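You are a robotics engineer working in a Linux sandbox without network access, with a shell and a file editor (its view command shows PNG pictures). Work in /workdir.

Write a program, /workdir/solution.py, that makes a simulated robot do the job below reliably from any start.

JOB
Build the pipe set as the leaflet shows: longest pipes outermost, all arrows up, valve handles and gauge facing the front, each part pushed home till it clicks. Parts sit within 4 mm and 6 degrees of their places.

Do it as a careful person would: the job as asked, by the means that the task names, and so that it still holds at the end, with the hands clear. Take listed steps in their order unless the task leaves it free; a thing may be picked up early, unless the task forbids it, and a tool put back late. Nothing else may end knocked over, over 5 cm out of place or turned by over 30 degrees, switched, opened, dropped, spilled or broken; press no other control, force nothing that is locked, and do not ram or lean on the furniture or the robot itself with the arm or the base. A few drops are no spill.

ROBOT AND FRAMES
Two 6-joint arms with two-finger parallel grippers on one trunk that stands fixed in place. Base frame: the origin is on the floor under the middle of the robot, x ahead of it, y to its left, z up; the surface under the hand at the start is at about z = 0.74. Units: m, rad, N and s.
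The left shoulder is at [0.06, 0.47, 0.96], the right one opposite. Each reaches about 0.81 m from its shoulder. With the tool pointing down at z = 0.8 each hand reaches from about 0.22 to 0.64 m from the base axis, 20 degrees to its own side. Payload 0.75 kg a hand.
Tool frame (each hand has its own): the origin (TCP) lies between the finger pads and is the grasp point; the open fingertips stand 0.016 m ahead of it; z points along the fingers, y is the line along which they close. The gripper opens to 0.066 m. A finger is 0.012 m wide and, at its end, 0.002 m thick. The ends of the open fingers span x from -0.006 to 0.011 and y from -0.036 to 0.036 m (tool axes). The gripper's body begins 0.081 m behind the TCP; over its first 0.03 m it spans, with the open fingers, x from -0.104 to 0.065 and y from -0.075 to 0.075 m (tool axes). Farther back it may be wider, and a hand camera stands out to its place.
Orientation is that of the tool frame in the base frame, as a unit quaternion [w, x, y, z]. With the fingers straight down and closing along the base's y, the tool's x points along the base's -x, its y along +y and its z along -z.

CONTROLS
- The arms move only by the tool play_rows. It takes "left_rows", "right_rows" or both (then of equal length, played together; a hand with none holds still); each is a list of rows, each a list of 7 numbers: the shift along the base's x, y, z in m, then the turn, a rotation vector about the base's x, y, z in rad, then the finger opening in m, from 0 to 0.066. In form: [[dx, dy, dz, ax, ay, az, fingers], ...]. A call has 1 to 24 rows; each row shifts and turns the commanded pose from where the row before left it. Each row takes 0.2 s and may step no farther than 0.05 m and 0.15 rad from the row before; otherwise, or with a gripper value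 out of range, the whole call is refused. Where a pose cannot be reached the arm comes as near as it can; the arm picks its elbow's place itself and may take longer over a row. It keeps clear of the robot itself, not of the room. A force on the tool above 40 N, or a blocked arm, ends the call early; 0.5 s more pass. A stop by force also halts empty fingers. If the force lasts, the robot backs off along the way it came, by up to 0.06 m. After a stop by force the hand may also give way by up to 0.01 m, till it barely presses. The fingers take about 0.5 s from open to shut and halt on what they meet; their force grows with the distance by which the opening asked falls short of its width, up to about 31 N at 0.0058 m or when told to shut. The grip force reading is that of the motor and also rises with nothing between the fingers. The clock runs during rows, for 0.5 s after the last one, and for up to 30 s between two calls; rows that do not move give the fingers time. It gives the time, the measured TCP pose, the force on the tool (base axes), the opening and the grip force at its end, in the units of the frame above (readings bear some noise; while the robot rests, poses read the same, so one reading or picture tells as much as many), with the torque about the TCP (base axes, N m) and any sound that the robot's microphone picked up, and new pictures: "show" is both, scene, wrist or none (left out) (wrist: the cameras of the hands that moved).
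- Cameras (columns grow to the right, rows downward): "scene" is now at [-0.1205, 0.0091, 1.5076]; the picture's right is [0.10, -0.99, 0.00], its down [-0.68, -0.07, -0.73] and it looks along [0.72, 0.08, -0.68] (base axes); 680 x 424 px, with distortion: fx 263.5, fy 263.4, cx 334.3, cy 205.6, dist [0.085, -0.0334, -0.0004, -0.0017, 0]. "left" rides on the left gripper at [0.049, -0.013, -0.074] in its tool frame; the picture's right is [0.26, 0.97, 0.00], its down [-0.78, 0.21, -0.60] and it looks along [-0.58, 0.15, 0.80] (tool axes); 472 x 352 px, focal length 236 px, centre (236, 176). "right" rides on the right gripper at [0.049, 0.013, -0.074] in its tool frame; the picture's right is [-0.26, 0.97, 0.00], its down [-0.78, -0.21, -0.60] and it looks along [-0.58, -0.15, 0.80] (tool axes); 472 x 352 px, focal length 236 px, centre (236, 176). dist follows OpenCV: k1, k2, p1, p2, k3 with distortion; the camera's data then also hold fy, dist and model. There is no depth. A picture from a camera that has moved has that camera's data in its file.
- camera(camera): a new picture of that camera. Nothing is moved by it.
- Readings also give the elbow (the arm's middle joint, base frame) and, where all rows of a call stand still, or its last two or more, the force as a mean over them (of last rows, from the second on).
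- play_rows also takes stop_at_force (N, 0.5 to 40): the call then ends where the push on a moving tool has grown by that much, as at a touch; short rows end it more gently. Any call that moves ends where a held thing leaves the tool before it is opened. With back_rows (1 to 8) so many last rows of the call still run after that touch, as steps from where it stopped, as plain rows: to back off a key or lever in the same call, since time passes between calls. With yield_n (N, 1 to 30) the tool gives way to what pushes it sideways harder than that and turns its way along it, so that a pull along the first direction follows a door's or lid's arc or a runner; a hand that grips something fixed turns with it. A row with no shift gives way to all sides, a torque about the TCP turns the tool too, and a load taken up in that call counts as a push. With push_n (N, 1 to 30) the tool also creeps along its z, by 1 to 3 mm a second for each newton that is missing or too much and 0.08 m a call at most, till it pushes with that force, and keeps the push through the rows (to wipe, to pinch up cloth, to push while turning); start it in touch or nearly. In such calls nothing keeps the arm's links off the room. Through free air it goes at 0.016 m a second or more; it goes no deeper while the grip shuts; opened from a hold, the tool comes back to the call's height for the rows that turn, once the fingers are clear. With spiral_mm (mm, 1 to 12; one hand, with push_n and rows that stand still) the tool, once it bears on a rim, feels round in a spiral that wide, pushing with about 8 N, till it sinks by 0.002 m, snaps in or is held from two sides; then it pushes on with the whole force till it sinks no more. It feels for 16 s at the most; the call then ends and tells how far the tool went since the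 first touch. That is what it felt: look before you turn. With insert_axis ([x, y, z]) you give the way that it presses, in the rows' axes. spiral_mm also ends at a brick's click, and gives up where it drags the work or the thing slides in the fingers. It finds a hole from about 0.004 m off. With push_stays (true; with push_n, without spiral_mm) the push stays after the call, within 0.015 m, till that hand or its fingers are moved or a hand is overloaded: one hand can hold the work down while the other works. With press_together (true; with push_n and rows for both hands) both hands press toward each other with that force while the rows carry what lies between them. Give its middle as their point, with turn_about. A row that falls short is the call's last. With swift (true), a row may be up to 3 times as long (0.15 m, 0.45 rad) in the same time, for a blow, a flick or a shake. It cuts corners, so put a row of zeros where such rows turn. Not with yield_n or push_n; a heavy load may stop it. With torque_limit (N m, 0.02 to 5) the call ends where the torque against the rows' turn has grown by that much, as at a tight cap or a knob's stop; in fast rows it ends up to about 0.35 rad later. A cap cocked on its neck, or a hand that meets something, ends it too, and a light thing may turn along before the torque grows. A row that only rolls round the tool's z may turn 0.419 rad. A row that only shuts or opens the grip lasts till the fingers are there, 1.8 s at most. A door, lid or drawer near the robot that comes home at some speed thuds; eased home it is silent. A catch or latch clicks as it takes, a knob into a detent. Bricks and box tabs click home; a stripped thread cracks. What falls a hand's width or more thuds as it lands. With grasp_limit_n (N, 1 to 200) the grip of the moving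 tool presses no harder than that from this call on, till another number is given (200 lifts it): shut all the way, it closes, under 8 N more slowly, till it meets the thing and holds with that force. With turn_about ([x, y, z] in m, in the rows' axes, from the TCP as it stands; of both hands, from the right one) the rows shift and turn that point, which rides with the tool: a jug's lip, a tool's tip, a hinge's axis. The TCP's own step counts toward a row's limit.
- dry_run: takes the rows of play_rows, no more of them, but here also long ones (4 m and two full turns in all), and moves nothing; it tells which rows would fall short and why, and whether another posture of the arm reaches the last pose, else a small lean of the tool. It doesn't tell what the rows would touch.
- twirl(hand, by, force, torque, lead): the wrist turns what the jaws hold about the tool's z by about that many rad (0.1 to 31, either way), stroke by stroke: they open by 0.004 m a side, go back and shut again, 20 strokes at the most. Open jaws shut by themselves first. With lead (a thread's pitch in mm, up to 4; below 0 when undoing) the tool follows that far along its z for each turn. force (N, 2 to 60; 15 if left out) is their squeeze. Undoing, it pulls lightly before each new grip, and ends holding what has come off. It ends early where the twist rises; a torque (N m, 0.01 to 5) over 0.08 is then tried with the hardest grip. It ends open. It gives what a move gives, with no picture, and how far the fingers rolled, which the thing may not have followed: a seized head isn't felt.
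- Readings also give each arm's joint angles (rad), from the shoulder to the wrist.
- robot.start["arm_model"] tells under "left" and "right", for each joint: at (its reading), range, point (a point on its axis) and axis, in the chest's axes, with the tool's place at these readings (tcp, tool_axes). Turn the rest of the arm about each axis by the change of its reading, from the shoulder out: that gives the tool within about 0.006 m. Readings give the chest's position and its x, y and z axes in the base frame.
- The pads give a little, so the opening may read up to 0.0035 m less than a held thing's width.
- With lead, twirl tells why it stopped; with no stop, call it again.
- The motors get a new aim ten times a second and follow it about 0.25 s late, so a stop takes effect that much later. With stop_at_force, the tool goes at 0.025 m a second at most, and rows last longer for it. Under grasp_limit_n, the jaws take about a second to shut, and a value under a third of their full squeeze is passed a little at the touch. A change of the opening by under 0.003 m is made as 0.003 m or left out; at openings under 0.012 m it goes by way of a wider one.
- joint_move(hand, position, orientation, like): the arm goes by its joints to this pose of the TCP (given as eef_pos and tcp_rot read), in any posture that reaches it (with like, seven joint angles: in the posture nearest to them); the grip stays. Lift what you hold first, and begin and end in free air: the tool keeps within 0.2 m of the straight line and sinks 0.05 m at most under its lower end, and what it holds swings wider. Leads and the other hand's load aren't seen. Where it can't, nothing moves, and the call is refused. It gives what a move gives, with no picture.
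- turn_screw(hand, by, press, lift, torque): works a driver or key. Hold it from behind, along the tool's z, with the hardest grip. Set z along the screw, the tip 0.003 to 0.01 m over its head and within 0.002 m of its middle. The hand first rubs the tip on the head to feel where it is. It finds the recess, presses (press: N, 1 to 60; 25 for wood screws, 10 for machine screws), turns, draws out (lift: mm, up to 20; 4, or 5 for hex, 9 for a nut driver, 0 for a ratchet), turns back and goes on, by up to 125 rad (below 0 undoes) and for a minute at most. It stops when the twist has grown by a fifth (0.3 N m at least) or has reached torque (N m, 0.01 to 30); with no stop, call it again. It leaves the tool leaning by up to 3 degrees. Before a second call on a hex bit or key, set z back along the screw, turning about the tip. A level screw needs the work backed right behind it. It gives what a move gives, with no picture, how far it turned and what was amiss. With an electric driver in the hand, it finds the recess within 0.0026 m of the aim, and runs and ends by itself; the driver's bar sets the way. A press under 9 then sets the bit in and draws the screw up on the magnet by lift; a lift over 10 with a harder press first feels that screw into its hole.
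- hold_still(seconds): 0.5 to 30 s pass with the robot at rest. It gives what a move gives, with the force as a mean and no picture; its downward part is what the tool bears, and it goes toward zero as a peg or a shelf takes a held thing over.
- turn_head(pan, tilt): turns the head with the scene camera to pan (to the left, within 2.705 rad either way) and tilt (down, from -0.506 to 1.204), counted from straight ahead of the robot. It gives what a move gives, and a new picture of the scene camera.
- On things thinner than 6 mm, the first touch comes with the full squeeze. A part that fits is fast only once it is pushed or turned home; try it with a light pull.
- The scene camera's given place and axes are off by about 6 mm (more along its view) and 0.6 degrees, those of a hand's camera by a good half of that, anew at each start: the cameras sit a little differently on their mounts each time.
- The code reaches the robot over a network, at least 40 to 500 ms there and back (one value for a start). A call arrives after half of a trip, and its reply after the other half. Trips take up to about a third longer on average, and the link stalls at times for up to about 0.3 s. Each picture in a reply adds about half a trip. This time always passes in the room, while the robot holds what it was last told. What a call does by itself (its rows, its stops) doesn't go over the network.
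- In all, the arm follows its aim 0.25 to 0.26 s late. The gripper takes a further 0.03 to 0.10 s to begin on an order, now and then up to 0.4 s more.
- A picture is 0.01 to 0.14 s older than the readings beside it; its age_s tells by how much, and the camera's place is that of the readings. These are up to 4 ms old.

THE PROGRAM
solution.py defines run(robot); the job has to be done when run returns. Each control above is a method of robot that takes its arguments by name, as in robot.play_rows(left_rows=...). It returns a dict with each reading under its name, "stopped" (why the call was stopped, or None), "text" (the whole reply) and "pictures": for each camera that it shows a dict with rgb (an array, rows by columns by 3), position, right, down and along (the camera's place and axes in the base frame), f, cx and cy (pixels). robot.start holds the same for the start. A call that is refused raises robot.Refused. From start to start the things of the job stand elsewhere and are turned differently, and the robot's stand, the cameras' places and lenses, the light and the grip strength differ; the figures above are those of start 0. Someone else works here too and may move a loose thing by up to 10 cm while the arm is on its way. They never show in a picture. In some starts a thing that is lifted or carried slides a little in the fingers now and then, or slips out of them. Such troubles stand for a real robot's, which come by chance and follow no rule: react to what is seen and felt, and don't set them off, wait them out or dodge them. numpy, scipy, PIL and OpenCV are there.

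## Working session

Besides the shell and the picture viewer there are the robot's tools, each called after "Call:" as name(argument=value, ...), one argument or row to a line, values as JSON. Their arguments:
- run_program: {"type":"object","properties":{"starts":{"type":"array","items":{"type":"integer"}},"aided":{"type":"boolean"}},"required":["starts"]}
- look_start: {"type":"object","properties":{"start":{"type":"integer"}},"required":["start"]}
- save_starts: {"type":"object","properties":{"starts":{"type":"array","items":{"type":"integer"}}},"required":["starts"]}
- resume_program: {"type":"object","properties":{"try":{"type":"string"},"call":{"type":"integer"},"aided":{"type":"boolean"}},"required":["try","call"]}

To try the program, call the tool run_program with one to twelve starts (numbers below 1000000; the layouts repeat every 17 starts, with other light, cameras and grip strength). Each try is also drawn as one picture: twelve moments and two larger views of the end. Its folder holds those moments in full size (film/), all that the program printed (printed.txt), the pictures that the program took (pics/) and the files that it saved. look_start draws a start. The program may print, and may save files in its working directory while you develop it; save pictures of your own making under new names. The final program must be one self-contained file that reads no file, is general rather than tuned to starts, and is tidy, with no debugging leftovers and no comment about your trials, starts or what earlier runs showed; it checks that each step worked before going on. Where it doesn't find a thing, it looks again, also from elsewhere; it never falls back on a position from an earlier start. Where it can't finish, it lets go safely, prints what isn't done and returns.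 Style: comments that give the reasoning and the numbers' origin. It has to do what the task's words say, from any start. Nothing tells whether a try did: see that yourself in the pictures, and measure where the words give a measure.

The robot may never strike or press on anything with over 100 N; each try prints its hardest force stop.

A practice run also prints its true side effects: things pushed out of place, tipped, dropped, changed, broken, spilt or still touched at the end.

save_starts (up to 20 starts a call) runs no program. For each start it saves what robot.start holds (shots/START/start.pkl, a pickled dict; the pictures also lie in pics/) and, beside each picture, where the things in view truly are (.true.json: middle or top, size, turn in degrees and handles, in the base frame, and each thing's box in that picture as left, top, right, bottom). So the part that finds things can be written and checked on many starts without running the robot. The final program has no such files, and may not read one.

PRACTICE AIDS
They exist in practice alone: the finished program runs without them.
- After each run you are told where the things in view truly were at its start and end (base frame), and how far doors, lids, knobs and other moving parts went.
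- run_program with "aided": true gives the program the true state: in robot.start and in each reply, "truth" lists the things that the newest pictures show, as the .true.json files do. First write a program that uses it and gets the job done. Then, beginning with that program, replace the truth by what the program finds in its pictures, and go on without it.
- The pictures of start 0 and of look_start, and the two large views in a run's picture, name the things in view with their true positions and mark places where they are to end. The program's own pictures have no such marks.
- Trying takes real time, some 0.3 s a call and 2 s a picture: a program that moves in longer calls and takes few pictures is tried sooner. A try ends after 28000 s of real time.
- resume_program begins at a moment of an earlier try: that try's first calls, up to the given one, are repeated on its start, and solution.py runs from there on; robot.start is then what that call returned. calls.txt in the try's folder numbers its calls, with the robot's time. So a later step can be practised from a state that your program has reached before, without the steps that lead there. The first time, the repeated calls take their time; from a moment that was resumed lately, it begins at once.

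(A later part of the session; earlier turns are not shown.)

```bash
cd /workdir; ls dev dev/s; wc -l dev/s/*.py; cat dev/s/p1_maths.py dev/s/p2_shapes.py
```

```text
dev:
__pycache__
boxpose.py
build.py
cache
cal_0.npy
cal_7.npy
cal_8.npy
calib.py
calk_0.npy
calk_7.npy
calk_8.npy
chk.py
ctl.py
design.py
ds.py
g1.py
g2.py
kinfit.py
lay.py
lib.py
o2.py
o3.py
o4.py
ortho.py
rec.py
s
sfm.py
sfm0.pkl
sfm2.out
sfm2.py
sheet.py
sol.py
st2.py
st3.py
stiff.py
t1.py
t10.py
t2.py
t3.py
t4.py
t5.py
t6.py
t7.py
t8.py
t9.py
vis.py

dev/s:
p1_maths.py
p2_shapes.py
p3_arms.py
p4_views.py
p5_fit.py
p6_find.py
p7_space.py
p8_world.py
  150 dev/s/p1_maths.py
  280 dev/s/p2_shapes.py
  185 dev/s/p3_arms.py
  179 dev/s/p4_views.py
  160 dev/s/p5_fit.py
  181 dev/s/p6_find.py
  127 dev/s/p7_space.py
  100 dev/s/p8_world.py
 1362 total
import itertools
from dataclasses import dataclass, field

import cv2
import numpy as np
from scipy.ndimage import binary_erosion
from scipy.sparse.csgraph import dijkstra
from scipy.spatial import ConvexHull, cKDTree
from scipy.spatial.transform import Rotation

# ----------------------------------------------------------------------------------------------
# Poses. A pose is a 4 x 4 matrix; the helpers also take stacks of them. Units: m, rad, N.
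# ----------------------------------------------------------------------------------------------

MM, DEG = 1e-3, np.pi / 180
X, Y, Z = np.eye(3)
RNG = np.random.default_rng(0)


def norm(v):
    return np.linalg.norm(v, axis=-1)


def unit(v):
    return v / (norm(v)[..., None] + 1e-12)


def rot(v):
    """Rotation vector to matrix."""
    v = np.asarray(v, float)
    return Rotation.from_rotvec(v.reshape(-1, 3)).as_matrix().reshape(v.shape + (3,))


def rotvec(R):
    return Rotation.from_matrix(R.reshape(-1, 3, 3)).as_rotvec().reshape(R.shape[:-1])


def spin(axis, angle):
    """Rotation about the coordinate axis number 0, 1 or 2."""
    R = np.zeros(np.shape(angle) + (3, 3))
    j, k = (axis + 1) % 3, (axis + 2) % 3
    R[..., axis, axis] = 1
    R[..., j, j] = R[..., k, k] = np.cos(angle)
    R[..., k, j] = np.sin(angle)
    R[..., j, k] = -R[..., k, j]
    return R


def along(axis):
    """A rotation that takes z to the given direction."""
    z = unit(np.asarray(axis, float))
    x = unit(np.cross(Y if abs(z[1]) < 0.9 else Z, z))
    return np.column_stack([x, np.cross(z, x), z])


def pose(p=(0, 0, 0), R=np.eye(3)):
    T = np.zeros(np.broadcast_shapes(np.shape(p)[:-1], np.shape(R)[:-2]) + (4, 4))
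    T[..., :3, :3], T[..., :3, 3], T[..., 3, 3] = R, p, 1
    return T


def inv(T):
    R = np.swapaxes(T[..., :3, :3], -1, -2)
    return pose(-(R @ T[..., :3, 3:])[..., 0], R)


def apply(T, points):
    """Points of a frame in its parent frame; a stack of poses gives a stack of point sets."""
    points = np.asarray(points)
    shift = T[..., None, :3, 3] if points.ndim > 1 else T[..., :3, 3]
    return points @ np.swapaxes(T[..., :3, :3], -1, -2) + shift


def moved(T, twist, pivot):
    """T shifted by twist[:3] and turned by twist[3:] about the pivot, all in the parent frame."""
    R = rot(twist[..., 3:])
    return pose(pivot + twist[..., :3] - (R @ pivot[..., None])[..., 0], R) @ T


def angle_between(a, b):
    return np.arccos(np.clip((unit(a) * unit(b)).sum(-1), -1, 1))


def thinned(points, gap):
    """Indices that keep one point in each cube of that size."""
    return np.unique(np.floor(points / gap).astype(int) @ [1, 1 << 20, 1 << 40], return_index=True)[1]


# ----------------------------------------------------------------------------------------------
# Kinematics. The lengths and ranges are those of robot.start["arm_model"]. Joints: waist,
# shoulder, elbow, forearm roll, wrist pitch, hand roll.
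# ----------------------------------------------------------------------------------------------

SHOULDER = {"left": np.array([0.06, 0.47, 0.96]), "right": np.array([0.06, -0.47, 0.96])}
UPPER_ARM, FOREARM, HAND = np.array([0.06, 0, 0.3]), 0.3, 0.1997
FLANGE_TO_TOOL = spin(1, np.pi / 2)
# Rows are Cartesian, and the arm tracks them badly with a straight wrist or elbow. So the wrist
# pitch stays on its positive side and the elbow a little bent.
Q_LOW = np.array([-1.7, -1.5, 0.42, -2.9, 0.30, -2.9])
Q_HIGH = np.array([1.7, 1.15, 2.95, 2.9, 2.10, 2.9])


def chain(side, q):
    """A point on each joint's axis, the axes, and the tool pose."""
    q = np.moveaxis(np.asarray(q), -1, 0)
    R, frames = np.eye(3), []
    for axis, angle in zip((2, 1, 1, 0, 1, 0), (q[0], q[1], q[2] - np.pi / 2, q[3], q[4], q[5])):
        R = R @ spin(axis, angle)
        frames.append((R, R[..., axis]))
    elbow = SHOULDER[side] + frames[1][0] @ UPPER_ARM
    wrist = elbow + FOREARM * frames[3][1]
    shoulder = np.broadcast_to(SHOULDER[side], elbow.shape)
    return (np.stack([shoulder, shoulder, elbow, wrist, wrist, wrist], -2),
            np.stack([axis for _, axis in frames], -2),
            pose(wrist + HAND * R[..., 0], R @ FLANGE_TO_TOOL))


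def tool_pose(side, q):
    return chain(side, q)[2]


def jacobian(side, q, point=None):
    """How a point of the tool (the TCP if none is given) shifts and turns with each joint."""
    origins, axes, T = chain(side, q)
    lever = (T[:3, 3] if point is None else point) - origins
    return np.hstack([np.cross(axes, lever), axes]).T


def joints_for(side, T):
    """Inverse kinematics, elbow up. Beyond reach the elbow comes out straight, so out of range."""
    R = T[..., :3, :3] @ FLANGE_TO_TOOL.T
    w = T[..., :3, 3] - HAND * R[..., 0] - SHOULDER[side]
    a, b, d = norm(UPPER_ARM), FOREARM, norm(w)
    waist = np.arctan2(w[..., 1], w[..., 0])
    lean = np.arccos(w[..., 2] / d) - np.arccos(np.clip((a * a + d * d - b * b) / (2 * a * d), -1, 1))
    shoulder = lean - np.arctan2(UPPER_ARM[0], UPPER_ARM[2])
    elbow = lean + np.arccos(np.clip((d * d - a * a - b * b) / (2 * a * b), -1, 1)) - shoulder
    M = np.swapaxes(spin(2, waist) @ spin(1, shoulder + elbow - np.pi / 2), -1, -2) @ R
    return np.stack([waist, shoulder, elbow, np.arctan2(M[..., 1, 0], -M[..., 2, 0]),
                     np.arccos(np.clip(M[..., 0, 0], -1, 1)), np.arctan2(M[..., 0, 1], M[..., 0, 2])], -1)


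def leeway(q):
    """How far the nearest joint is from the end of its range; below 0 the pose is out of reach."""
    return np.minimum(q - Q_LOW, Q_HIGH - q).min(-1)


def tool_axes(azimuth, pitch):
    """Fingers leaning from straight down by pitch towards the azimuth, closing level, camera below."""
    return spin(2, azimuth) @ spin(1, np.pi - np.asarray(pitch))
# ----------------------------------------------------------------------------------------------
# Shapes. Everything is made of turned and of convex solids, given in mm as measured in close-up
# pictures. They serve to recognise things, to fit their edges and to keep clear of them.
# ----------------------------------------------------------------------------------------------

TABLE, WOOD, WHITE, COPPER, RED, BLUE, YELLOW, GREY, BORE, ROBOT, OTHER = range(11)


class Lathe:
    """A turned solid. Rows: from z, to z, radius there, radius here, material."""

    def __init__(self, rows, at=(0, 0, 0), axis=Z):
        self.T = pose(np.array(at) * MM, along(axis))
        rows = np.array(rows, float)
        self.z0, self.z1, self.r0, self.r1 = rows[:, :4].T * MM
        self.material = rows[:, 4].astype(int)
        self.slope = (self.r1 - self.r0) / (self.z1 - self.z0)
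        low, high = self.z0.min(), self.z1.max()
        self.centre = apply(self.T, Z * (low + high) / 2)
        self.radius = np.hypot((high - low) / 2, max(self.r0.max(), self.r1.max()))
        self.circles = sorted(set(zip(np.r_[self.z0, self.z1], np.r_[self.r0, self.r1])))

    def cast(self, eye, rays):
        """Distance and material of the first hit of each ray."""
        o, d = (eye - self.T[:3, 3]) @ self.T[:3, :3], rays @ self.T[:3, :3]
        dz, r = d[:, 2:] + 1e-12, self.r0 + self.slope * (o[2] - self.z0)
        dd, od, oo = (d[:, :2] ** 2).sum(1)[:, None], (d[:, :2] @ o[:2])[:, None], o[:2] @ o[:2]
        a, b = dd - (self.slope * dz) ** 2, od - r * self.slope * dz
        disc = b * b - a * (oo - r * r)
        t = (-b - np.sqrt(np.maximum(disc, 0))) / (a + 1e-15)
        z = o[2] + t * dz
        t = np.where((disc > 0) & (z >= self.z0) & (z <= self.z1) & (t > 0), t, np.inf)
        cap = (np.where(dz > 0, self.z0, self.z1) - o[2]) / dz
        on_cap = (oo + 2 * cap * od + cap * cap * dd < np.where(dz > 0, self.r0, self.r1) ** 2) & (cap > 0)
        t = np.where(on_cap, cap, t)
        return t.min(1), self.material[t.argmin(1)]

    def edges(self, eye, gap):
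        """Points and tangents of all rims, and of the flanks as they are seen from the eye."""
        o, points, tangents = (eye - self.T[:3, 3]) @ self.T[:3, :3], [], []
        for z, r in self.circles:
            out = ring(r, gap)
            points.append(r * out + z * Z)
            tangents.append(out[:, [1, 0, 2]] * [-1, 1, 0])
        for z0, z1, r0, slope in zip(self.z0, self.z1, self.r0, self.slope):
            cosine, h = (r0 + slope * (o[2] - z0)) / (norm(o[:2]) + 1e-9), spread(z1 - z0, gap)
            for sign in (-1, 1) if abs(cosine) < 1 else ():
                out = spin(2, np.arctan2(o[1], o[0]) + sign * np.arccos(cosine))[:, 0]
                points.append(r0 * out + z0 * Z + np.outer(h, slope * out + Z))
                tangents.append(np.outer(np.ones(len(h)), unit(slope * out + Z)))
        return apply(self.T, np.vstack(points)), np.vstack(tangents) @ self.T[:3, :3].T

    def skin(self, gap):
        """Points and normals all over each row, hidden ones included, and their materials."""
        found = []
        for z0, z1, r0, r1, slope, material in zip(self.z0, self.z1, self.r0, self.r1, self.slope, self.material):
            hoops = [(z0 + h, r0 + slope * h, 1, -slope) for h in spread(z1 - z0, gap, 1)]
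            hoops += [(z, r, 0, up) for z, rim, up in ((z0, r0, -1), (z1, r1, 1)) for r in rim - spread(rim, gap)]
            for z, r, outward, up in hoops:
                out = ring(r, gap)
                found.append(np.c_[r * out + z * Z, unit(outward * out + up * Z), np.full(len(out), material)])
        found = np.vstack(found)
        return apply(self.T, found[:, :3]), found[:, 3:6] @ self.T[:3, :3].T, found[:, 6].astype(int)

    def contains(self, points):
        p = apply(inv(self.T), points)
        r, z = norm(p[:, :2])[:, None], p[:, 2:]
        return ((z > self.z0) & (z < self.z1) & (r < self.r0 + self.slope * (z - self.z0))).any(1)


class Hull:
    """The convex solid spanned by its corners."""

    def __init__(self, corners, material):
        self.corners, self.material = np.array(corners, float) * MM, material
        hull = ConvexHull(self.corners)
        self.planes, face = np.unique(hull.equations.round(7), axis=0, return_inverse=True)
        self.triangles, self.normals = self.corners[hull.simplices], hull.equations[:, :3]
        face = face.ravel()
        self.lines = [np.delete(self.triangles[i], k, 0) for i, beside in enumerate(hull.neighbors)
                      for k, j in enumerate(beside) if face[i] < face[j]]
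        self.centre = self.corners.mean(0)
        self.radius = norm(self.corners - self.centre).max()

    def cast(self, eye, rays):
        rate = rays @ self.planes[:, :3].T + 1e-12
        t = -(self.planes[:, :3] @ eye + self.planes[:, 3]) / rate
        enter, leave = np.where(rate < 0, t, -np.inf).max(1), np.where(rate > 0, t, np.inf).min(1)
        return np.where((enter < leave) & (enter > 0), enter, np.inf), np.full(len(rays), self.material)

    def edges(self, eye, gap):
        found = [(a + np.outer(h, unit(b - a)), np.outer(np.ones(len(h)), unit(b - a)))
                 for a, b in self.lines for h in [spread(norm(b - a), gap)]]
        return tuple(np.vstack(x) for x in zip(*found))

    def skin(self, gap):
        points, normals = [], []
        for (a, b, c), normal in zip(self.triangles, self.normals):
            u, v = np.meshgrid(*(spread(norm(e), gap / 2, 1) / norm(e) for e in (b - a, c - a)))
            p = (a + u[..., None] * (b - a) + v[..., None] * (c - a))[u + v <= 1]
            points.append(p[thinned(p, gap)])
            normals.append(np.tile(normal, (len(points[-1]), 1)))
        return np.vstack(points), np.vstack(normals), np.full(sum(map(len, points)), self.material)

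    def contains(self, points):
        return (points @ self.planes[:, :3].T + self.planes[:, 3] < 0).all(1)


def spread(length, gap, at_least=0):
    """Evenly spread places along a length, about a gap apart."""
    n = max(round(length / gap), at_least)
    return (np.arange(n) + 0.5) * length / max(n, 1)


def ring(radius, gap):
    """Outward directions round a circle, about a gap apart."""
    return spin(2, spread(2 * np.pi, gap / radius, 3))[..., 0]


def box(x, y, z, material):
    return Hull(list(itertools.product(x, y, z)), material)


def cast(eye, rays, things):
    """Distance, material and index of the first thing that each ray hits. Things: (solids, pose)."""
    depth, material, which = np.full(len(rays), 9.0), np.full(len(rays), OTHER), np.full(len(rays), -1)
    for k, (solids, T) in enumerate(things):
        o, d = (eye - T[:3, 3]) @ T[:3, :3], rays @ T[:3, :3]
        centres, radii = np.array([s.centre for s in solids]) - o, np.array([s.radius for s in solids])
        near = (centres @ d.T) ** 2 > ((centres ** 2).sum(1) - radii ** 2)[:, None]
        for solid, i in zip(solids, map(np.flatnonzero, near)):
            if len(i):
                t, m = solid.cast(o, d[i])
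                first = t < depth[i]
                depth[i[first]], material[i[first]], which[i[first]] = t[first], m[first], k
    return depth, material, which


SKIN_GAP = 2.5


class Shape:
    """Solids, with points on their common surface.

    Where a half turn about the axis number flip leaves the outline as it is, signs names the spot
    (a box, in mm) in which arrow heads or a dial tell the two ways apart.
    """

    def __init__(self, solids, flip=None, signs=None):
        self.solids, self.signs = solids, None
        points, normals, materials = (np.concatenate(x) for x in zip(*(s.skin(SKIN_GAP * MM) for s in solids)))
        bare = ~np.any([s.contains(points + normals * 0.02 * MM) for s in solids], 0)
        self.points, self.normals, self.materials = points[bare], normals[bare], materials[bare]
        self.centre = (self.points.min(0) + self.points.max(0)) / 2
        self.radius, self.area = norm(self.points - self.centre).max(), bare.sum() * SKIN_GAP ** 2
        if signs:
            marked = box(*signs, OTHER).contains(self.points)
            self.signs, self.sign_normals = self.points[marked], self.normals[marked]
            self.flip = moved(np.eye(4), np.r_[0, 0, 0, np.pi * np.eye(3)[flip]], self.centre * Z)


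PIPE_RADIUS = 7.5
DEPTH = 27     # how far a pipe is in a socket when it has clicked
BEND = 38      # from a socket's mouth to the middle of its tee or elbow
PITCH = 90     # from one socket of the board to the next
RUN_Y, RUN_Z = 5, 37  # the axis of the pipe runs on the board


def socket(mouth, inward, length=27.5, nut=WHITE):
    """A push-fit end: dark bore, collet, ribbed nut, and the fitting's body as far as length."""
    rows = [(-0.05, 0, 7.7, 7.7, BORE), (0, 2, 11, 11, WHITE), (2, 2.8, 9.7, 9.7, WHITE),
            (2.8, 11, 10.8, 14.4, nut), (11, 24.5, 14.8, 14.8, nut), (24.5, 27.5, 13.7, 13.7, WHITE)]
    return Lathe(rows + [(27.5, length, 11.3, 11.3, WHITE)] * (length > 27.5), mouth, inward)


def knee(at):
    """The ball at the corner of an elbow."""
    z = np.array([-11.2, -8, -3, 3, 8, 11.2])
    r = np.sqrt(11.3 ** 2 - z ** 2)
    return Lathe(np.c_[z[:-1], z[1:], r[:-1], r[1:], np.full(5, WHITE)], at)


def rod(start, end, radius, material):
    axis = np.subtract(end, start)
    return Lathe([(0, norm(axis), radius, radius, material)], start, axis)


def board_solids():
    """x runs from HOT to COLD, and the labels are at the front, which is -y."""
    solids = [box((-205, 205), (-50, 50), (0, 18), WOOD)]
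    for side, colour in ((-1, RED), (1, BLUE)):
        def run(x, z=RUN_Z):
            return side * x, RUN_Y, z
        solids += [box((side * 25, side * 155), (-45, -23), (18, 18.2), colour), knee(run(45)),
                   socket(run(45 + BEND), -side * X, BEND), socket(run(135 - BEND), side * X, BEND),
                   socket(run(135 + BEND), -side * X, BEND), rod(run(83), run(97), PIPE_RADIUS, COPPER),
                   rod(run(173), run(205), PIPE_RADIUS, COPPER)]
        solids += [socket(run(x, RUN_Z + BEND), -Z, BEND) for x in (45, 135)]
        solids += [Hull([(side * x + dx, RUN_Y + s * y, z) for dx in (-5, 5) for s in (-1, 1)
                         for y, z in ((9.5, 18), (9.5, 41), (4, 46.5))], WHITE) for x in (90, 186)]
    return solids


def pipe_solids(length, body, tape):
    r, cuts = PIPE_RADIUS, (0, length - 51, length - 30, length)
    bore = 6.8 if body == COPPER else 5.3
    return [Lathe([(a, b, r, r, m) for a, b, m in zip(cuts, cuts[1:], (body, tape, body))]
                  + [(-0.05, length + 0.05, bore, bore, BORE)])]


def cover_solids(colour):
    return [Lathe([(0, 9, 14.5, 14.5, colour), (9, 13, 14.5, 11.5, colour), (-0.05, 13.05, 8, 8, BORE)])]


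def valve_solids(colour):
    head, shaft = [(-9.5, 42), (9.5, 42), (0, 56)], list(itertools.product((-4.3, 4.3), (20, 42)))
    return [socket((0, 0, 0), Z, 38), socket((0, 0, 76), -Z, 38), rod((0, 0, 38), (0, -17, 38), 8, WHITE),
            *(Hull([(x, y, z) for x, z in outline for y in (-24, -17)], colour) for outline in (head, shaft))]


def check_valve_solids():
    return [socket((0, 0, 0), Z, 30), socket((0, 0, 82), -Z, 30), rod((0, 0, 30), (0, 0, 52), 11.4, YELLOW)]


def gauge_solids():
    return [socket((0, 0, 0), Z, 33), Lathe([(33, 43, 9.5, 9.5, YELLOW), (43, 54, 6, 6, YELLOW)]),
            rod((0, -12.5, 77.5), (0, 12.5, 77.5), 24.5, WHITE)]


def plug_solids():
    return [Lathe([(0, 30, PIPE_RADIUS, PIPE_RADIUS, GREY), (30, 48, 10, 10, GREY)])]


def bridge_solids():
    solids = [rod((-7, 0, BEND), (7, 0, BEND), PIPE_RADIUS, COPPER)]
    for side, colour in ((-1, RED), (1, BLUE)):
        solids += [socket((side * 45, 0, 0), Z, BEND, colour), socket((side * 7, 0, BEND), side * X, BEND),
                   knee((side * 45, 0, BEND))]
    return solids


def pipe_stand_solids():
    return [box((-98, 98), (-55.5, 55.5), (0, 26), WOOD)]


def peg_board_solids():
    pegs = ((-72, -42), (-3.5, -42), (64, -42), (-73, 42), (16, 42), (75, 42))
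    return [box((-100, 100), (-67.5, 67.5), (0, 12), WOOD), *(rod((*p, 12), (*p, 32), 6, WOOD) for p in pegs)]


# A finger, by slices along the tool's z: z, x from, x to, and how far its inner and outer faces
# lie beyond half the opening. From the task's figures and the other hand's view of it.
FINGER = np.array([(16, -1, 8, 0, 2), (0, -7, 12, 0.5, 9), (-17.5, -14, 16, 2, 17), (-37.5, -24, 24, 4.5, 25),
                   (-52, -29, 28, 6, 28), (-72, -23, 21, 6, 28)])
# The rest of the hand as boxes: cross bar, motor, the big and the small camera, wrist.
HAND_BOXES = [((-37, 21), (-76, 76), (-96, -72)), ((-42, 14), (-24, 24), (-135, -96)),
              ((-122, -42), (-26, 26), (-138, -96)), ((21, 63), (-25, 25), (-92, -70)),
              ((-26, 26), (-26, 26), (-205, -135))]
FINGERS = [[Hull([(x, side * y, z) for z, *s in FINGER for x in s[:2] for y in s[2:]], ROBOT)] for side in (-1, 1)]
HAND_SOLIDS = [box(*b, ROBOT) for b in HAND_BOXES]


def finger_balls():
    """Balls (centre, radius) that fill the finger on the +y side."""
    balls = []
    for z in (14.5, 11, 7, 2, -4, -11, -19, -29, -41, -54, -66):
        x0, x1, y0, y1 = (np.interp(-z, -FINGER[:, 0], FINGER[:, k]) for k in range(1, 5))
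        r = (y1 - y0) / 2
        balls += [(x, y0 + r, z, r) for x in np.linspace(x0 + 0.8 * r, x1 - 0.8 * r, 3)]
    return np.array(balls) * MM


def box_balls(sides):
    """Balls that fill a box, a little proud of its faces so as to cover most of its corners."""
    r = min(b - a for a, b in sides) / 2
    grid = [np.linspace(a + r, b - r, int(np.ceil((b - a - 2 * r) / (1.5 * r))) + 1) for a, b in sides]
    return np.array([(*c, 1.2 * r) for c in itertools.product(*grid)]) * MM


FINGER_BALLS, BODY_BALLS = finger_balls(), np.vstack([box_balls(b) for b in HAND_BOXES])
```

```bash
cd /workdir; cat dev/s/p3_arms.py dev/s/p4_views.py
```

```text
# ----------------------------------------------------------------------------------------------
# The arms. Paths are planned in true joint angles and sent as rows that make up for the joints'
# offsets, sag and friction.
# ----------------------------------------------------------------------------------------------

WIDE = 0.066
# Measured with small steps of each joint: friction lets a joint stop within BAND of its aim, the
# arm's weight shifts that by SAG, and a torque on it gives by 1 / STIFFNESS (N m / rad). BAND is
# taken on the low side, so that corrections close in rather than swing.
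BAND = np.array([4.0, 10.5, 6.0, 1.5, 1.0, 3.0]) * 1e-3
SAG = np.array([0, -17, -9, 0, -3, 0]) * 1e-3
STIFFNESS = np.array([90, 205, 215, 40, 95, 20])
# The most that is planned for one row: two thirds of the limits, which leaves room for the above.
ROW_SHIFT, ROW_TURN = 0.034, 0.11


class Trouble(Exception):
    """A step did not go as planned; the caller looks again and tries anew."""


def from_quaternion(q):
    return Rotation.from_quat(np.roll(q, -1)).as_matrix()


def twist_between(A, B):
    """Shift and turn, in base axes, that take pose A to pose B."""
    return np.concatenate([B[..., :3, 3] - A[..., :3, 3],
                           rotvec(B[..., :3, :3] @ np.swapaxes(A[..., :3, :3], -1, -2))], -1)


class Arm:
    def __init__(self, side, reply):
        self.side = side
        self.signs = np.array([-1, 1, 1, -1, 1, -1]) if side == "left" else np.ones(6)  # it reads mirrored
        self.errors = np.zeros(12)  # of the six joint readings, then of the camera's mount
        self.opening, self.held, self.palette = WIDE, None, Palette()
        self.read(reply)
        picture = reply["pictures"][side]
        axes = rot(rotvec(np.column_stack([picture[k] for k in ("right", "down", "along")])))
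        self.mount = inv(tool_pose(side, self.reading)) @ pose(picture["position"], axes)
        self.assume(self.reading + SAG)

    def read(self, reply):
        q = np.delete(reply[self.side + "_joint angles"], 2) * self.signs
        T = pose(reply[self.side + "_eef_pos"], from_quaternion(reply[self.side + "_tcp_rot"]))
        # The angles are rounded to 1 mrad but the position to 0.1 mm, so that sharpens them.
        weight = 1 / np.repeat([1e-4, 1e-3, 5e-4], [3, 3, 6])
        A = np.vstack([jacobian(self.side, q), np.eye(6)]) * weight[:, None]
        b = np.r_[twist_between(tool_pose(self.side, q), T), np.zeros(6)] * weight
        self.reading = q + np.linalg.lstsq(A, b, rcond=None)[0]
        self.force = np.array(reply.get(self.side + "_mean force", reply[self.side + "_ft_force"]))
        self.torque = np.array(reply[self.side + "_torque"])
        self.width = reply[self.side + "_gripper_width"]

    @property
    def q(self):
        return self.reading + self.errors[:6]

    @property
    def T(self):
        return tool_pose(self.side, self.q)

    def camera(self):
        """The camera's pose in the tool frame."""
        return moved(self.mount, self.errors[6:], self.mount[:3, 3])

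    def assume(self, aim):
        """Take this as the motors' aim, from which the next rows count."""
        self.aim, self.sag, self.slack = aim, SAG.copy(), np.zeros(6)

    def give(self, force, torque=(0, 0, 0), point=None):
        """How far the joints' aim must lie ahead for the tool to press that hard."""
        return jacobian(self.side, self.q, point).T @ np.r_[force, torque] / STIFFNESS

    def rows_to(self, aim):
        n = 1
        while True:
            T = tool_pose(self.side, np.linspace(self.aim, aim, n + 1))
            steps = twist_between(T[:-1], T[1:])
            if norm(steps[:, :3]).max() < 0.049 and norm(steps[:, 3:]).max() < 0.148:
                self.aim = aim
                return [[*map(float, step), self.opening] for step in steps]
            n += 1

    def rows_along(self, path, loads=0):
        """Rows through the path's joint angles, each joint aimed ahead in the way that it is going."""
        rows, turned_at = [], self.q
        for q, load in zip(path, np.broadcast_to(loads, np.shape(path))):
            going = abs(q - turned_at) > 0.7e-3
            self.slack = np.where(going, np.sign(q - turned_at), self.slack)
            turned_at = np.where(going, q, turned_at)
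            rows += self.rows_to(q - self.errors[:6] + self.sag + BAND * self.slack + load)
        return rows

    def learn(self, wanted):
        """Put most of what a move in free air missed by down to sag."""
        self.sag = np.clip(self.sag + 0.6 * (wanted - self.q), SAG - 0.015, SAG + 0.015)

    def rest(self, n):
        return [[0, 0, 0, 0, 0, 0, self.opening]] * n

    def line(self, *poses):
        """Joint angles along straight lines from here through the poses."""
        T = [self.T]
        for B in poses:
            A, step = T[-1], twist_between(T[-1], B)
            share = np.linspace(0, 1, int(norm(step[:3]) / 0.005) + 3)[1:, None]
            T += list(moved(A, share * step, A[:3, 3]))
        Q = joints_for(self.side, np.array(T))
        if leeway(Q[1:]).min() < min(leeway(self.q), 0) - 0.12 or abs(np.diff(Q, axis=0)).max() > 0.6:
            raise Trouble("the %s arm cannot reach along that line" % self.side)
        return Q


def paced(side, Q, row_shift=ROW_SHIFT):
    """One point of a finely divided joint path for each row, easing in and out."""
    T = tool_pose(side, Q)
    steps = twist_between(T[:-1], T[1:])
    rows = np.max([norm(steps[:, :3]) / row_shift, norm(steps[:, 3:]) / ROW_TURN,
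                   abs(np.diff(Q, axis=0)).max(1) / 0.16], 0) + 1e-6
    done = np.r_[0, np.cumsum(rows)]
    n = int(np.ceil(done[-1])) + 2
    speed = np.minimum(np.minimum(np.arange(n), np.arange(n)[::-1]) + 1, 3)
    at = np.cumsum(speed) / speed.sum() * done[-1]
    return np.column_stack([np.interp(at, done, column) for column in Q.T])


class Rig:
    """The robot, with the state of both arms."""

    def __init__(self, robot):
        self.robot = robot
        self.arms = [Arm(side, robot.start) for side in SHOULDER]
        self.sounds = []

    def other(self, arm):
        return self.arms[arm is self.arms[0]]

    def note(self, reply):
        for arm in self.arms:
            arm.read(reply)
        if reply.get("heard"):
            self.sounds.append(reply["heard"])
        return reply

    def play(self, rows, stop_is_trouble=True, **options):
        """Play rows ({arm: rows}) in as few calls as may be."""
        n = max(map(len, rows.values()))
        for part in np.array_split(np.arange(n), -(-n // 24)):
            sent = {arm.side + "_rows": (r + arm.rest(n - len(r)))[part[0]:part[-1] + 1] for arm, r in rows.items()}
            reply = self.note(self.robot.play_rows(**sent, **options))
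            if reply["stopped"] or "short" in reply["text"] or "push_n" in options:
                # The robot has put its aim somewhere else; the motors' torques tell where.
                for arm in rows:
                    arm.assume(arm.reading + SAG - arm.give(arm.force, arm.torque))
                if stop_is_trouble:
                    raise Trouble(reply["stopped"] or "a row fell short")
        return reply

    def follow(self, paths):
        """Move through free air along paced paths ({arm: path})."""
        self.play({arm: arm.rows_along(path) + arm.rest(1) for arm, path in paths.items()})
        for arm, path in paths.items():
            arm.learn(path[-1])

    def straight(self, arm, *poses, speed=0.02):
        self.follow({arm: paced(arm.side, arm.line(*poses), speed)})

    def set_opening(self, arm, opening):
        arm.opening = float(np.clip(opening, 0, WIDE))
        self.play({arm: arm.rest(2)})

    def jump(self, arm, q):
        """A joint move. Unlike rows it names a pose outright, so the aim is known exactly after it."""
        aim = q - arm.errors[:6] + SAG
        T = tool_pose(arm.side, aim)
        self.note(self.robot.joint_move(
            hand=arm.side, position=T[:3, 3].tolist(), like=np.insert(aim * arm.signs, 2, 0).tolist(),
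            orientation=np.roll(Rotation.from_matrix(T[:3, :3]).as_quat(), 1).tolist()))
        arm.assume(aim)

    def pictures(self, *arms):
        """Views of these arms' cameras, all from the same moment."""
        reply = self.play({arm: arm.rest(1) for arm in arms}, show="wrist")
        return [View(reply["pictures"][arm.side], arm, self.other(arm)) for arm in arms]
# ----------------------------------------------------------------------------------------------
# Pictures of the hand cameras, and the calibration of both arms from them.
# ----------------------------------------------------------------------------------------------

TABLE_Z = 0.74
LINK = [rod((0, 0, -20), (0, 0, 320), 30, ROBOT)]
# How far off the joint readings, then the camera's place and axes on the hand, are expected to be.
ARM_ERRORS = np.r_[np.array([2, 1, 1, 5, 2, 2]) * DEG, np.array([4, 2, 4]) * MM, [0.005] * 3]


# The looks of each material, from pictures in various light: log red / green, log blue / green and
# log brightness; then their spread in saturation, hue and brightness.
LOOKS = np.array([(0, 0, 0, 0.035, 0.028, 0.3), (0.25, -0.335, 4.55, 0.055, 0.028, 0.3),
                  (-0.005, 0.02, 5.05, 0.028, 0.024, 0.3), (0.49, -0.42, 4.25, 0.14, 0.06, 0.38),
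                  (0.9, -0.045, 4.45, 0.2, 0.05, 0.3), (-0.31, 0.52, 4.5, 0.15, 0.06, 0.3),
                  (0.19, -0.76, 4.4, 0.17, 0.06, 0.45), (-0.04, 0.055, 4.5, 0.025, 0.022, 0.25),
                  (0, 0, 3.0, 0.25, 0.25, 0.35), (0, 0, 3.75, 0.03, 0.03, 0.22)])


class Palette:
    """Tells materials by their colour in one camera.

    The fingers are a neutral black and always in view, so they show the cast of the light. The
    table's colour is whatever most of the table shows.
    """

    def __init__(self):
        self.fingers, self.tables = [], []

    def features(self, colour):
        colour = colour * (32 / np.mean(self.fingers, 0)).astype(np.float32)
        red, green, blue = np.moveaxis(np.log(colour + 12), -1, 0)
        return np.stack([red - green, blue - green, np.log(colour.mean(-1) + 12)], -1)

    def learn(self, view):
        colour, rays = view.blocks(8).reshape(-1, 3), view.rays(view.grid(8).reshape(-1, 2))
        which = cast(view.eye, rays, view.robot)[2]
        fingers = colour[(which == 0) | (which == 1)]
        self.fingers.append(fingers[fingers.sum(1) <= np.median(fingers.sum(1))].mean(0))
        spot = view.eye + rays * (TABLE_Z - view.eye[2]) / np.minimum(rays[:, 2:], -1e-3)
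        self.tables.append(colour[(which < 0) & (abs(spot[:, 0] - 0.42) < 0.15) & (abs(spot[:, 1]) < 0.55)])
        table = self.features(np.vstack(self.tables[:12]))
        for _ in range(3):
            off = norm(table[:, :2] - np.median(table[:, :2], 0))
            table = table[off <= np.quantile(off, 0.65)]
        self.looks = LOOKS.astype(np.float32)
        self.looks[TABLE, :3] = np.median(table, 0)

    def likeness(self, colour):
        """For each colour, the chance of each material; the last is anything else."""
        a, b, light = np.moveaxis(self.features(colour)[..., None, :] - self.looks[:, :3], -1, 0)
        hue, spreads = np.arctan2(self.looks[:, 1], self.looks[:, 0]), self.looks[:, 3:].T
        far = (((a * np.cos(hue) + b * np.sin(hue)) / spreads[0]) ** 2
               + ((b * np.cos(hue) - a * np.sin(hue)) / spreads[1]) ** 2 + (light / spreads[2]) ** 2)
        chance = np.insert((1 + far / 7) ** -5 / spreads.prod(0), OTHER, 4, -1)  # a bell with long tails
        return chance / chance.sum(-1, keepdims=True)


def robot_solids(side, q, width):
    """An arm as (solids, pose) pairs, for casting rays."""
    joints, _, T = chain(side, q)
    links = [(LINK, pose(joints[k], along(joints[k + 1] - joints[k]))) for k in (1, 2)]
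    return [(FINGERS[0], T @ pose(-Y * width / 2)), (FINGERS[1], T @ pose(Y * width / 2)), (HAND_SOLIDS, T), *links]


class View:
    """A picture, with how both arms stood when it was taken."""

    def __init__(self, picture, arm, other):
        self.rgb, self.f = picture["rgb"], picture["f"]
        self.size = np.array(self.rgb.shape[1::-1])
        self.middle = np.array([picture["cx"], picture["cy"]]) - 0.5  # pixel centres at whole numbers
        self.arm, self.stood = arm, {a: (a.reading, a.width) for a in (arm, other)}
        axes = np.column_stack([picture[k] for k in ("right", "down", "along")])
        self.mount = inv(tool_pose(arm.side, arm.reading)) @ pose(picture["position"], rot(rotvec(axes)))
        self.place()
        arm.palette.learn(self)

    def place(self):
        """Work out the poses of the camera and the arms from their errors as they are known now."""
        q = {arm: reading + arm.errors[:6] for arm, (reading, _) in self.stood.items()}
        self.tools = {arm: tool_pose(arm.side, q[arm]) for arm in q}
        self.robot = [part for arm in q for part in robot_solids(arm.side, q[arm], self.stood[arm][1])]
        tool = self.tools[self.arm]
        self.T = tool @ moved(self.mount, self.arm.errors[6:], self.mount[:3, 3])
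        # How the camera shifts and turns with each of its arm's errors.
        self.response = np.hstack([jacobian(self.arm.side, q[self.arm], self.eye), np.kron(np.eye(2), tool[:3, :3])])

    @property
    def eye(self):
        return self.T[:3, 3]

    def project(self, points):
        """Pixels of points; those behind the camera fall far outside the picture."""
        p = (points - self.eye) @ self.T[:3, :3]
        return np.where(p[..., 2:] > 0.02, p[..., :2] / np.maximum(p[..., 2:], 0.02) * self.f + self.middle, -999)

    def rays(self, pixels):
        return unit(np.insert((pixels - self.middle) / self.f, 2, 1, -1)) @ self.T[:3, :3].T

    def inside(self, pixels, margin=0):
        return ((pixels >= margin) & (pixels <= self.size - 1 - margin)).all(-1)

    def grid(self, step):
        """The middles of square blocks of that many pixels, by row and column."""
        return np.stack(np.meshgrid(*(np.arange(n // step) for n in self.size)), -1) * step + (step - 1) / 2

    def blocks(self, step):
        """The mean colour of those blocks."""
        return cv2.resize(self.rgb, tuple(self.size // step), interpolation=cv2.INTER_AREA).astype(np.float32)

    def robot_mask(self):
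        """The pixels that show the robot, with a margin."""
        pixels = self.grid(4)
        hit = cast(self.eye, self.rays(pixels.reshape(-1, 2)), self.robot)[2] >= 0
        wide = cv2.dilate(hit.reshape(pixels.shape[:2]).astype(np.uint8), np.ones((3, 3)))
        return cv2.resize(wide, tuple(self.size), interpolation=cv2.INTER_NEAREST) > 0


def matched_rays(views):
    """Rows: the numbers of two views, and the rays (camera axes) in which both see one feature."""
    sift, features, rows = cv2.SIFT_create(contrastThreshold=0.02, enable_precise_upscale=True), [], []
    for view in views:
        grey = cv2.cvtColor(view.rgb, cv2.COLOR_RGB2GRAY)
        spots, looks = sift.detectAndCompute(grey, (~view.robot_mask()).astype(np.uint8))
        looks = np.ones((0, 128)) if looks is None else looks
        rays = np.insert((np.reshape([s.pt for s in spots], (-1, 2)) - view.middle) / view.f, 2, 1, 1)
        features.append((rays, unit(np.sqrt(looks))))
    for a, b in itertools.combinations([k for k, (rays, _) in enumerate(features) if len(rays) > 12], 2):
        alike = features[a][1] @ features[b][1].T
        best, gap = alike.argmax(1), 1 - np.partition(alike, -2, 1)[:, -2:]
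        sure = (gap[:, 1] < 0.64 * gap[:, 0]) & (alike.argmax(0)[best] == np.arange(len(best)))
        A, B = features[a][0][sure], features[b][0][best[sure]]
        if len(A) >= 12:
            good = cv2.findEssentialMat(A[:, :2], B[:, :2], np.eye(3), cv2.RANSAC, 0.99, 1 / views[a].f, 200)[1]
            if good is not None and good.sum() >= max(12, 0.3 * len(A)):
                rows.append(np.c_[np.tile([a, b], (len(A), 1)), A, B][good[:, 0] > 0])
    if not rows:
        raise Trouble("the pictures have nothing in common")
    return np.vstack(rows)


def calibrate(arms, views):
    """Find the arms' errors for which the rays to the same feature meet.

    Returns the information matrix of the errors, in units of ARM_ERRORS.
    """
    rows = matched_rays(views)
    a, b = rows[:, :2].T.astype(int)
    _, pair, count = np.unique(a * len(views) + b, return_inverse=True, return_counts=True)
    noise = 0.3 * np.sqrt(1 + count[pair] / 6)  # pixels; the matches of one pair share their errors
    for scale in (20, 10, 5, 3, 2, 1, 0.7, 0.7, 0.7):
        T, response = np.array([v.T for v in views]), np.array([error_response(arms, v) for v in views])
        A, B = (T[a, :3, :3] @ rows[:, 2:5, None])[..., 0], (T[b, :3, :3] @ rows[:, 5:, None])[..., 0]
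        base = T[b, :3, 3] - T[a, :3, 3]
        across, by_a, by_b = np.cross(A, B), np.cross(B, base), np.cross(base, A)
        per_pixel = np.hypot(*(norm((g[:, None] @ T[k, :3, :2])[:, 0]) for g, k in ((by_a, a), (by_b, b)))) / views[0].f
        miss = (base * across).sum(1) / per_pixel
        # The scale of the base line drops out of a miss in pixels, hence the term along it.
        by_base = across - unit(base) * (unit(base) * across).sum(1)[:, None]
        J = (np.c_[-by_base, np.cross(A, by_a)][:, None] @ response[a]
             + np.c_[by_base, np.cross(B, by_b)][:, None] @ response[b])[:, 0] / per_pixel[:, None]
        weight = 1 / (noise * max(1, scale / 2)) ** 2 / (1 + (miss / scale) ** 2)
        known = (J.T * weight) @ J + np.eye(24)
        so_far = np.concatenate([arm.errors / ARM_ERRORS for arm in arms])
        correct(arms, views, -np.linalg.solve(known, J.T @ (weight * miss) + so_far))
    return known


def error_response(arms, view):
    """How a camera moves with the errors of both arms, in units of ARM_ERRORS."""
    return np.hstack([view.response * ARM_ERRORS * (arm is view.arm) for arm in arms])


def correct(arms, views, change):
    for arm, part in zip(arms, change.reshape(2, 12)):
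        arm.errors = arm.errors + part * ARM_ERRORS
    for view in views:
        view.place()
```

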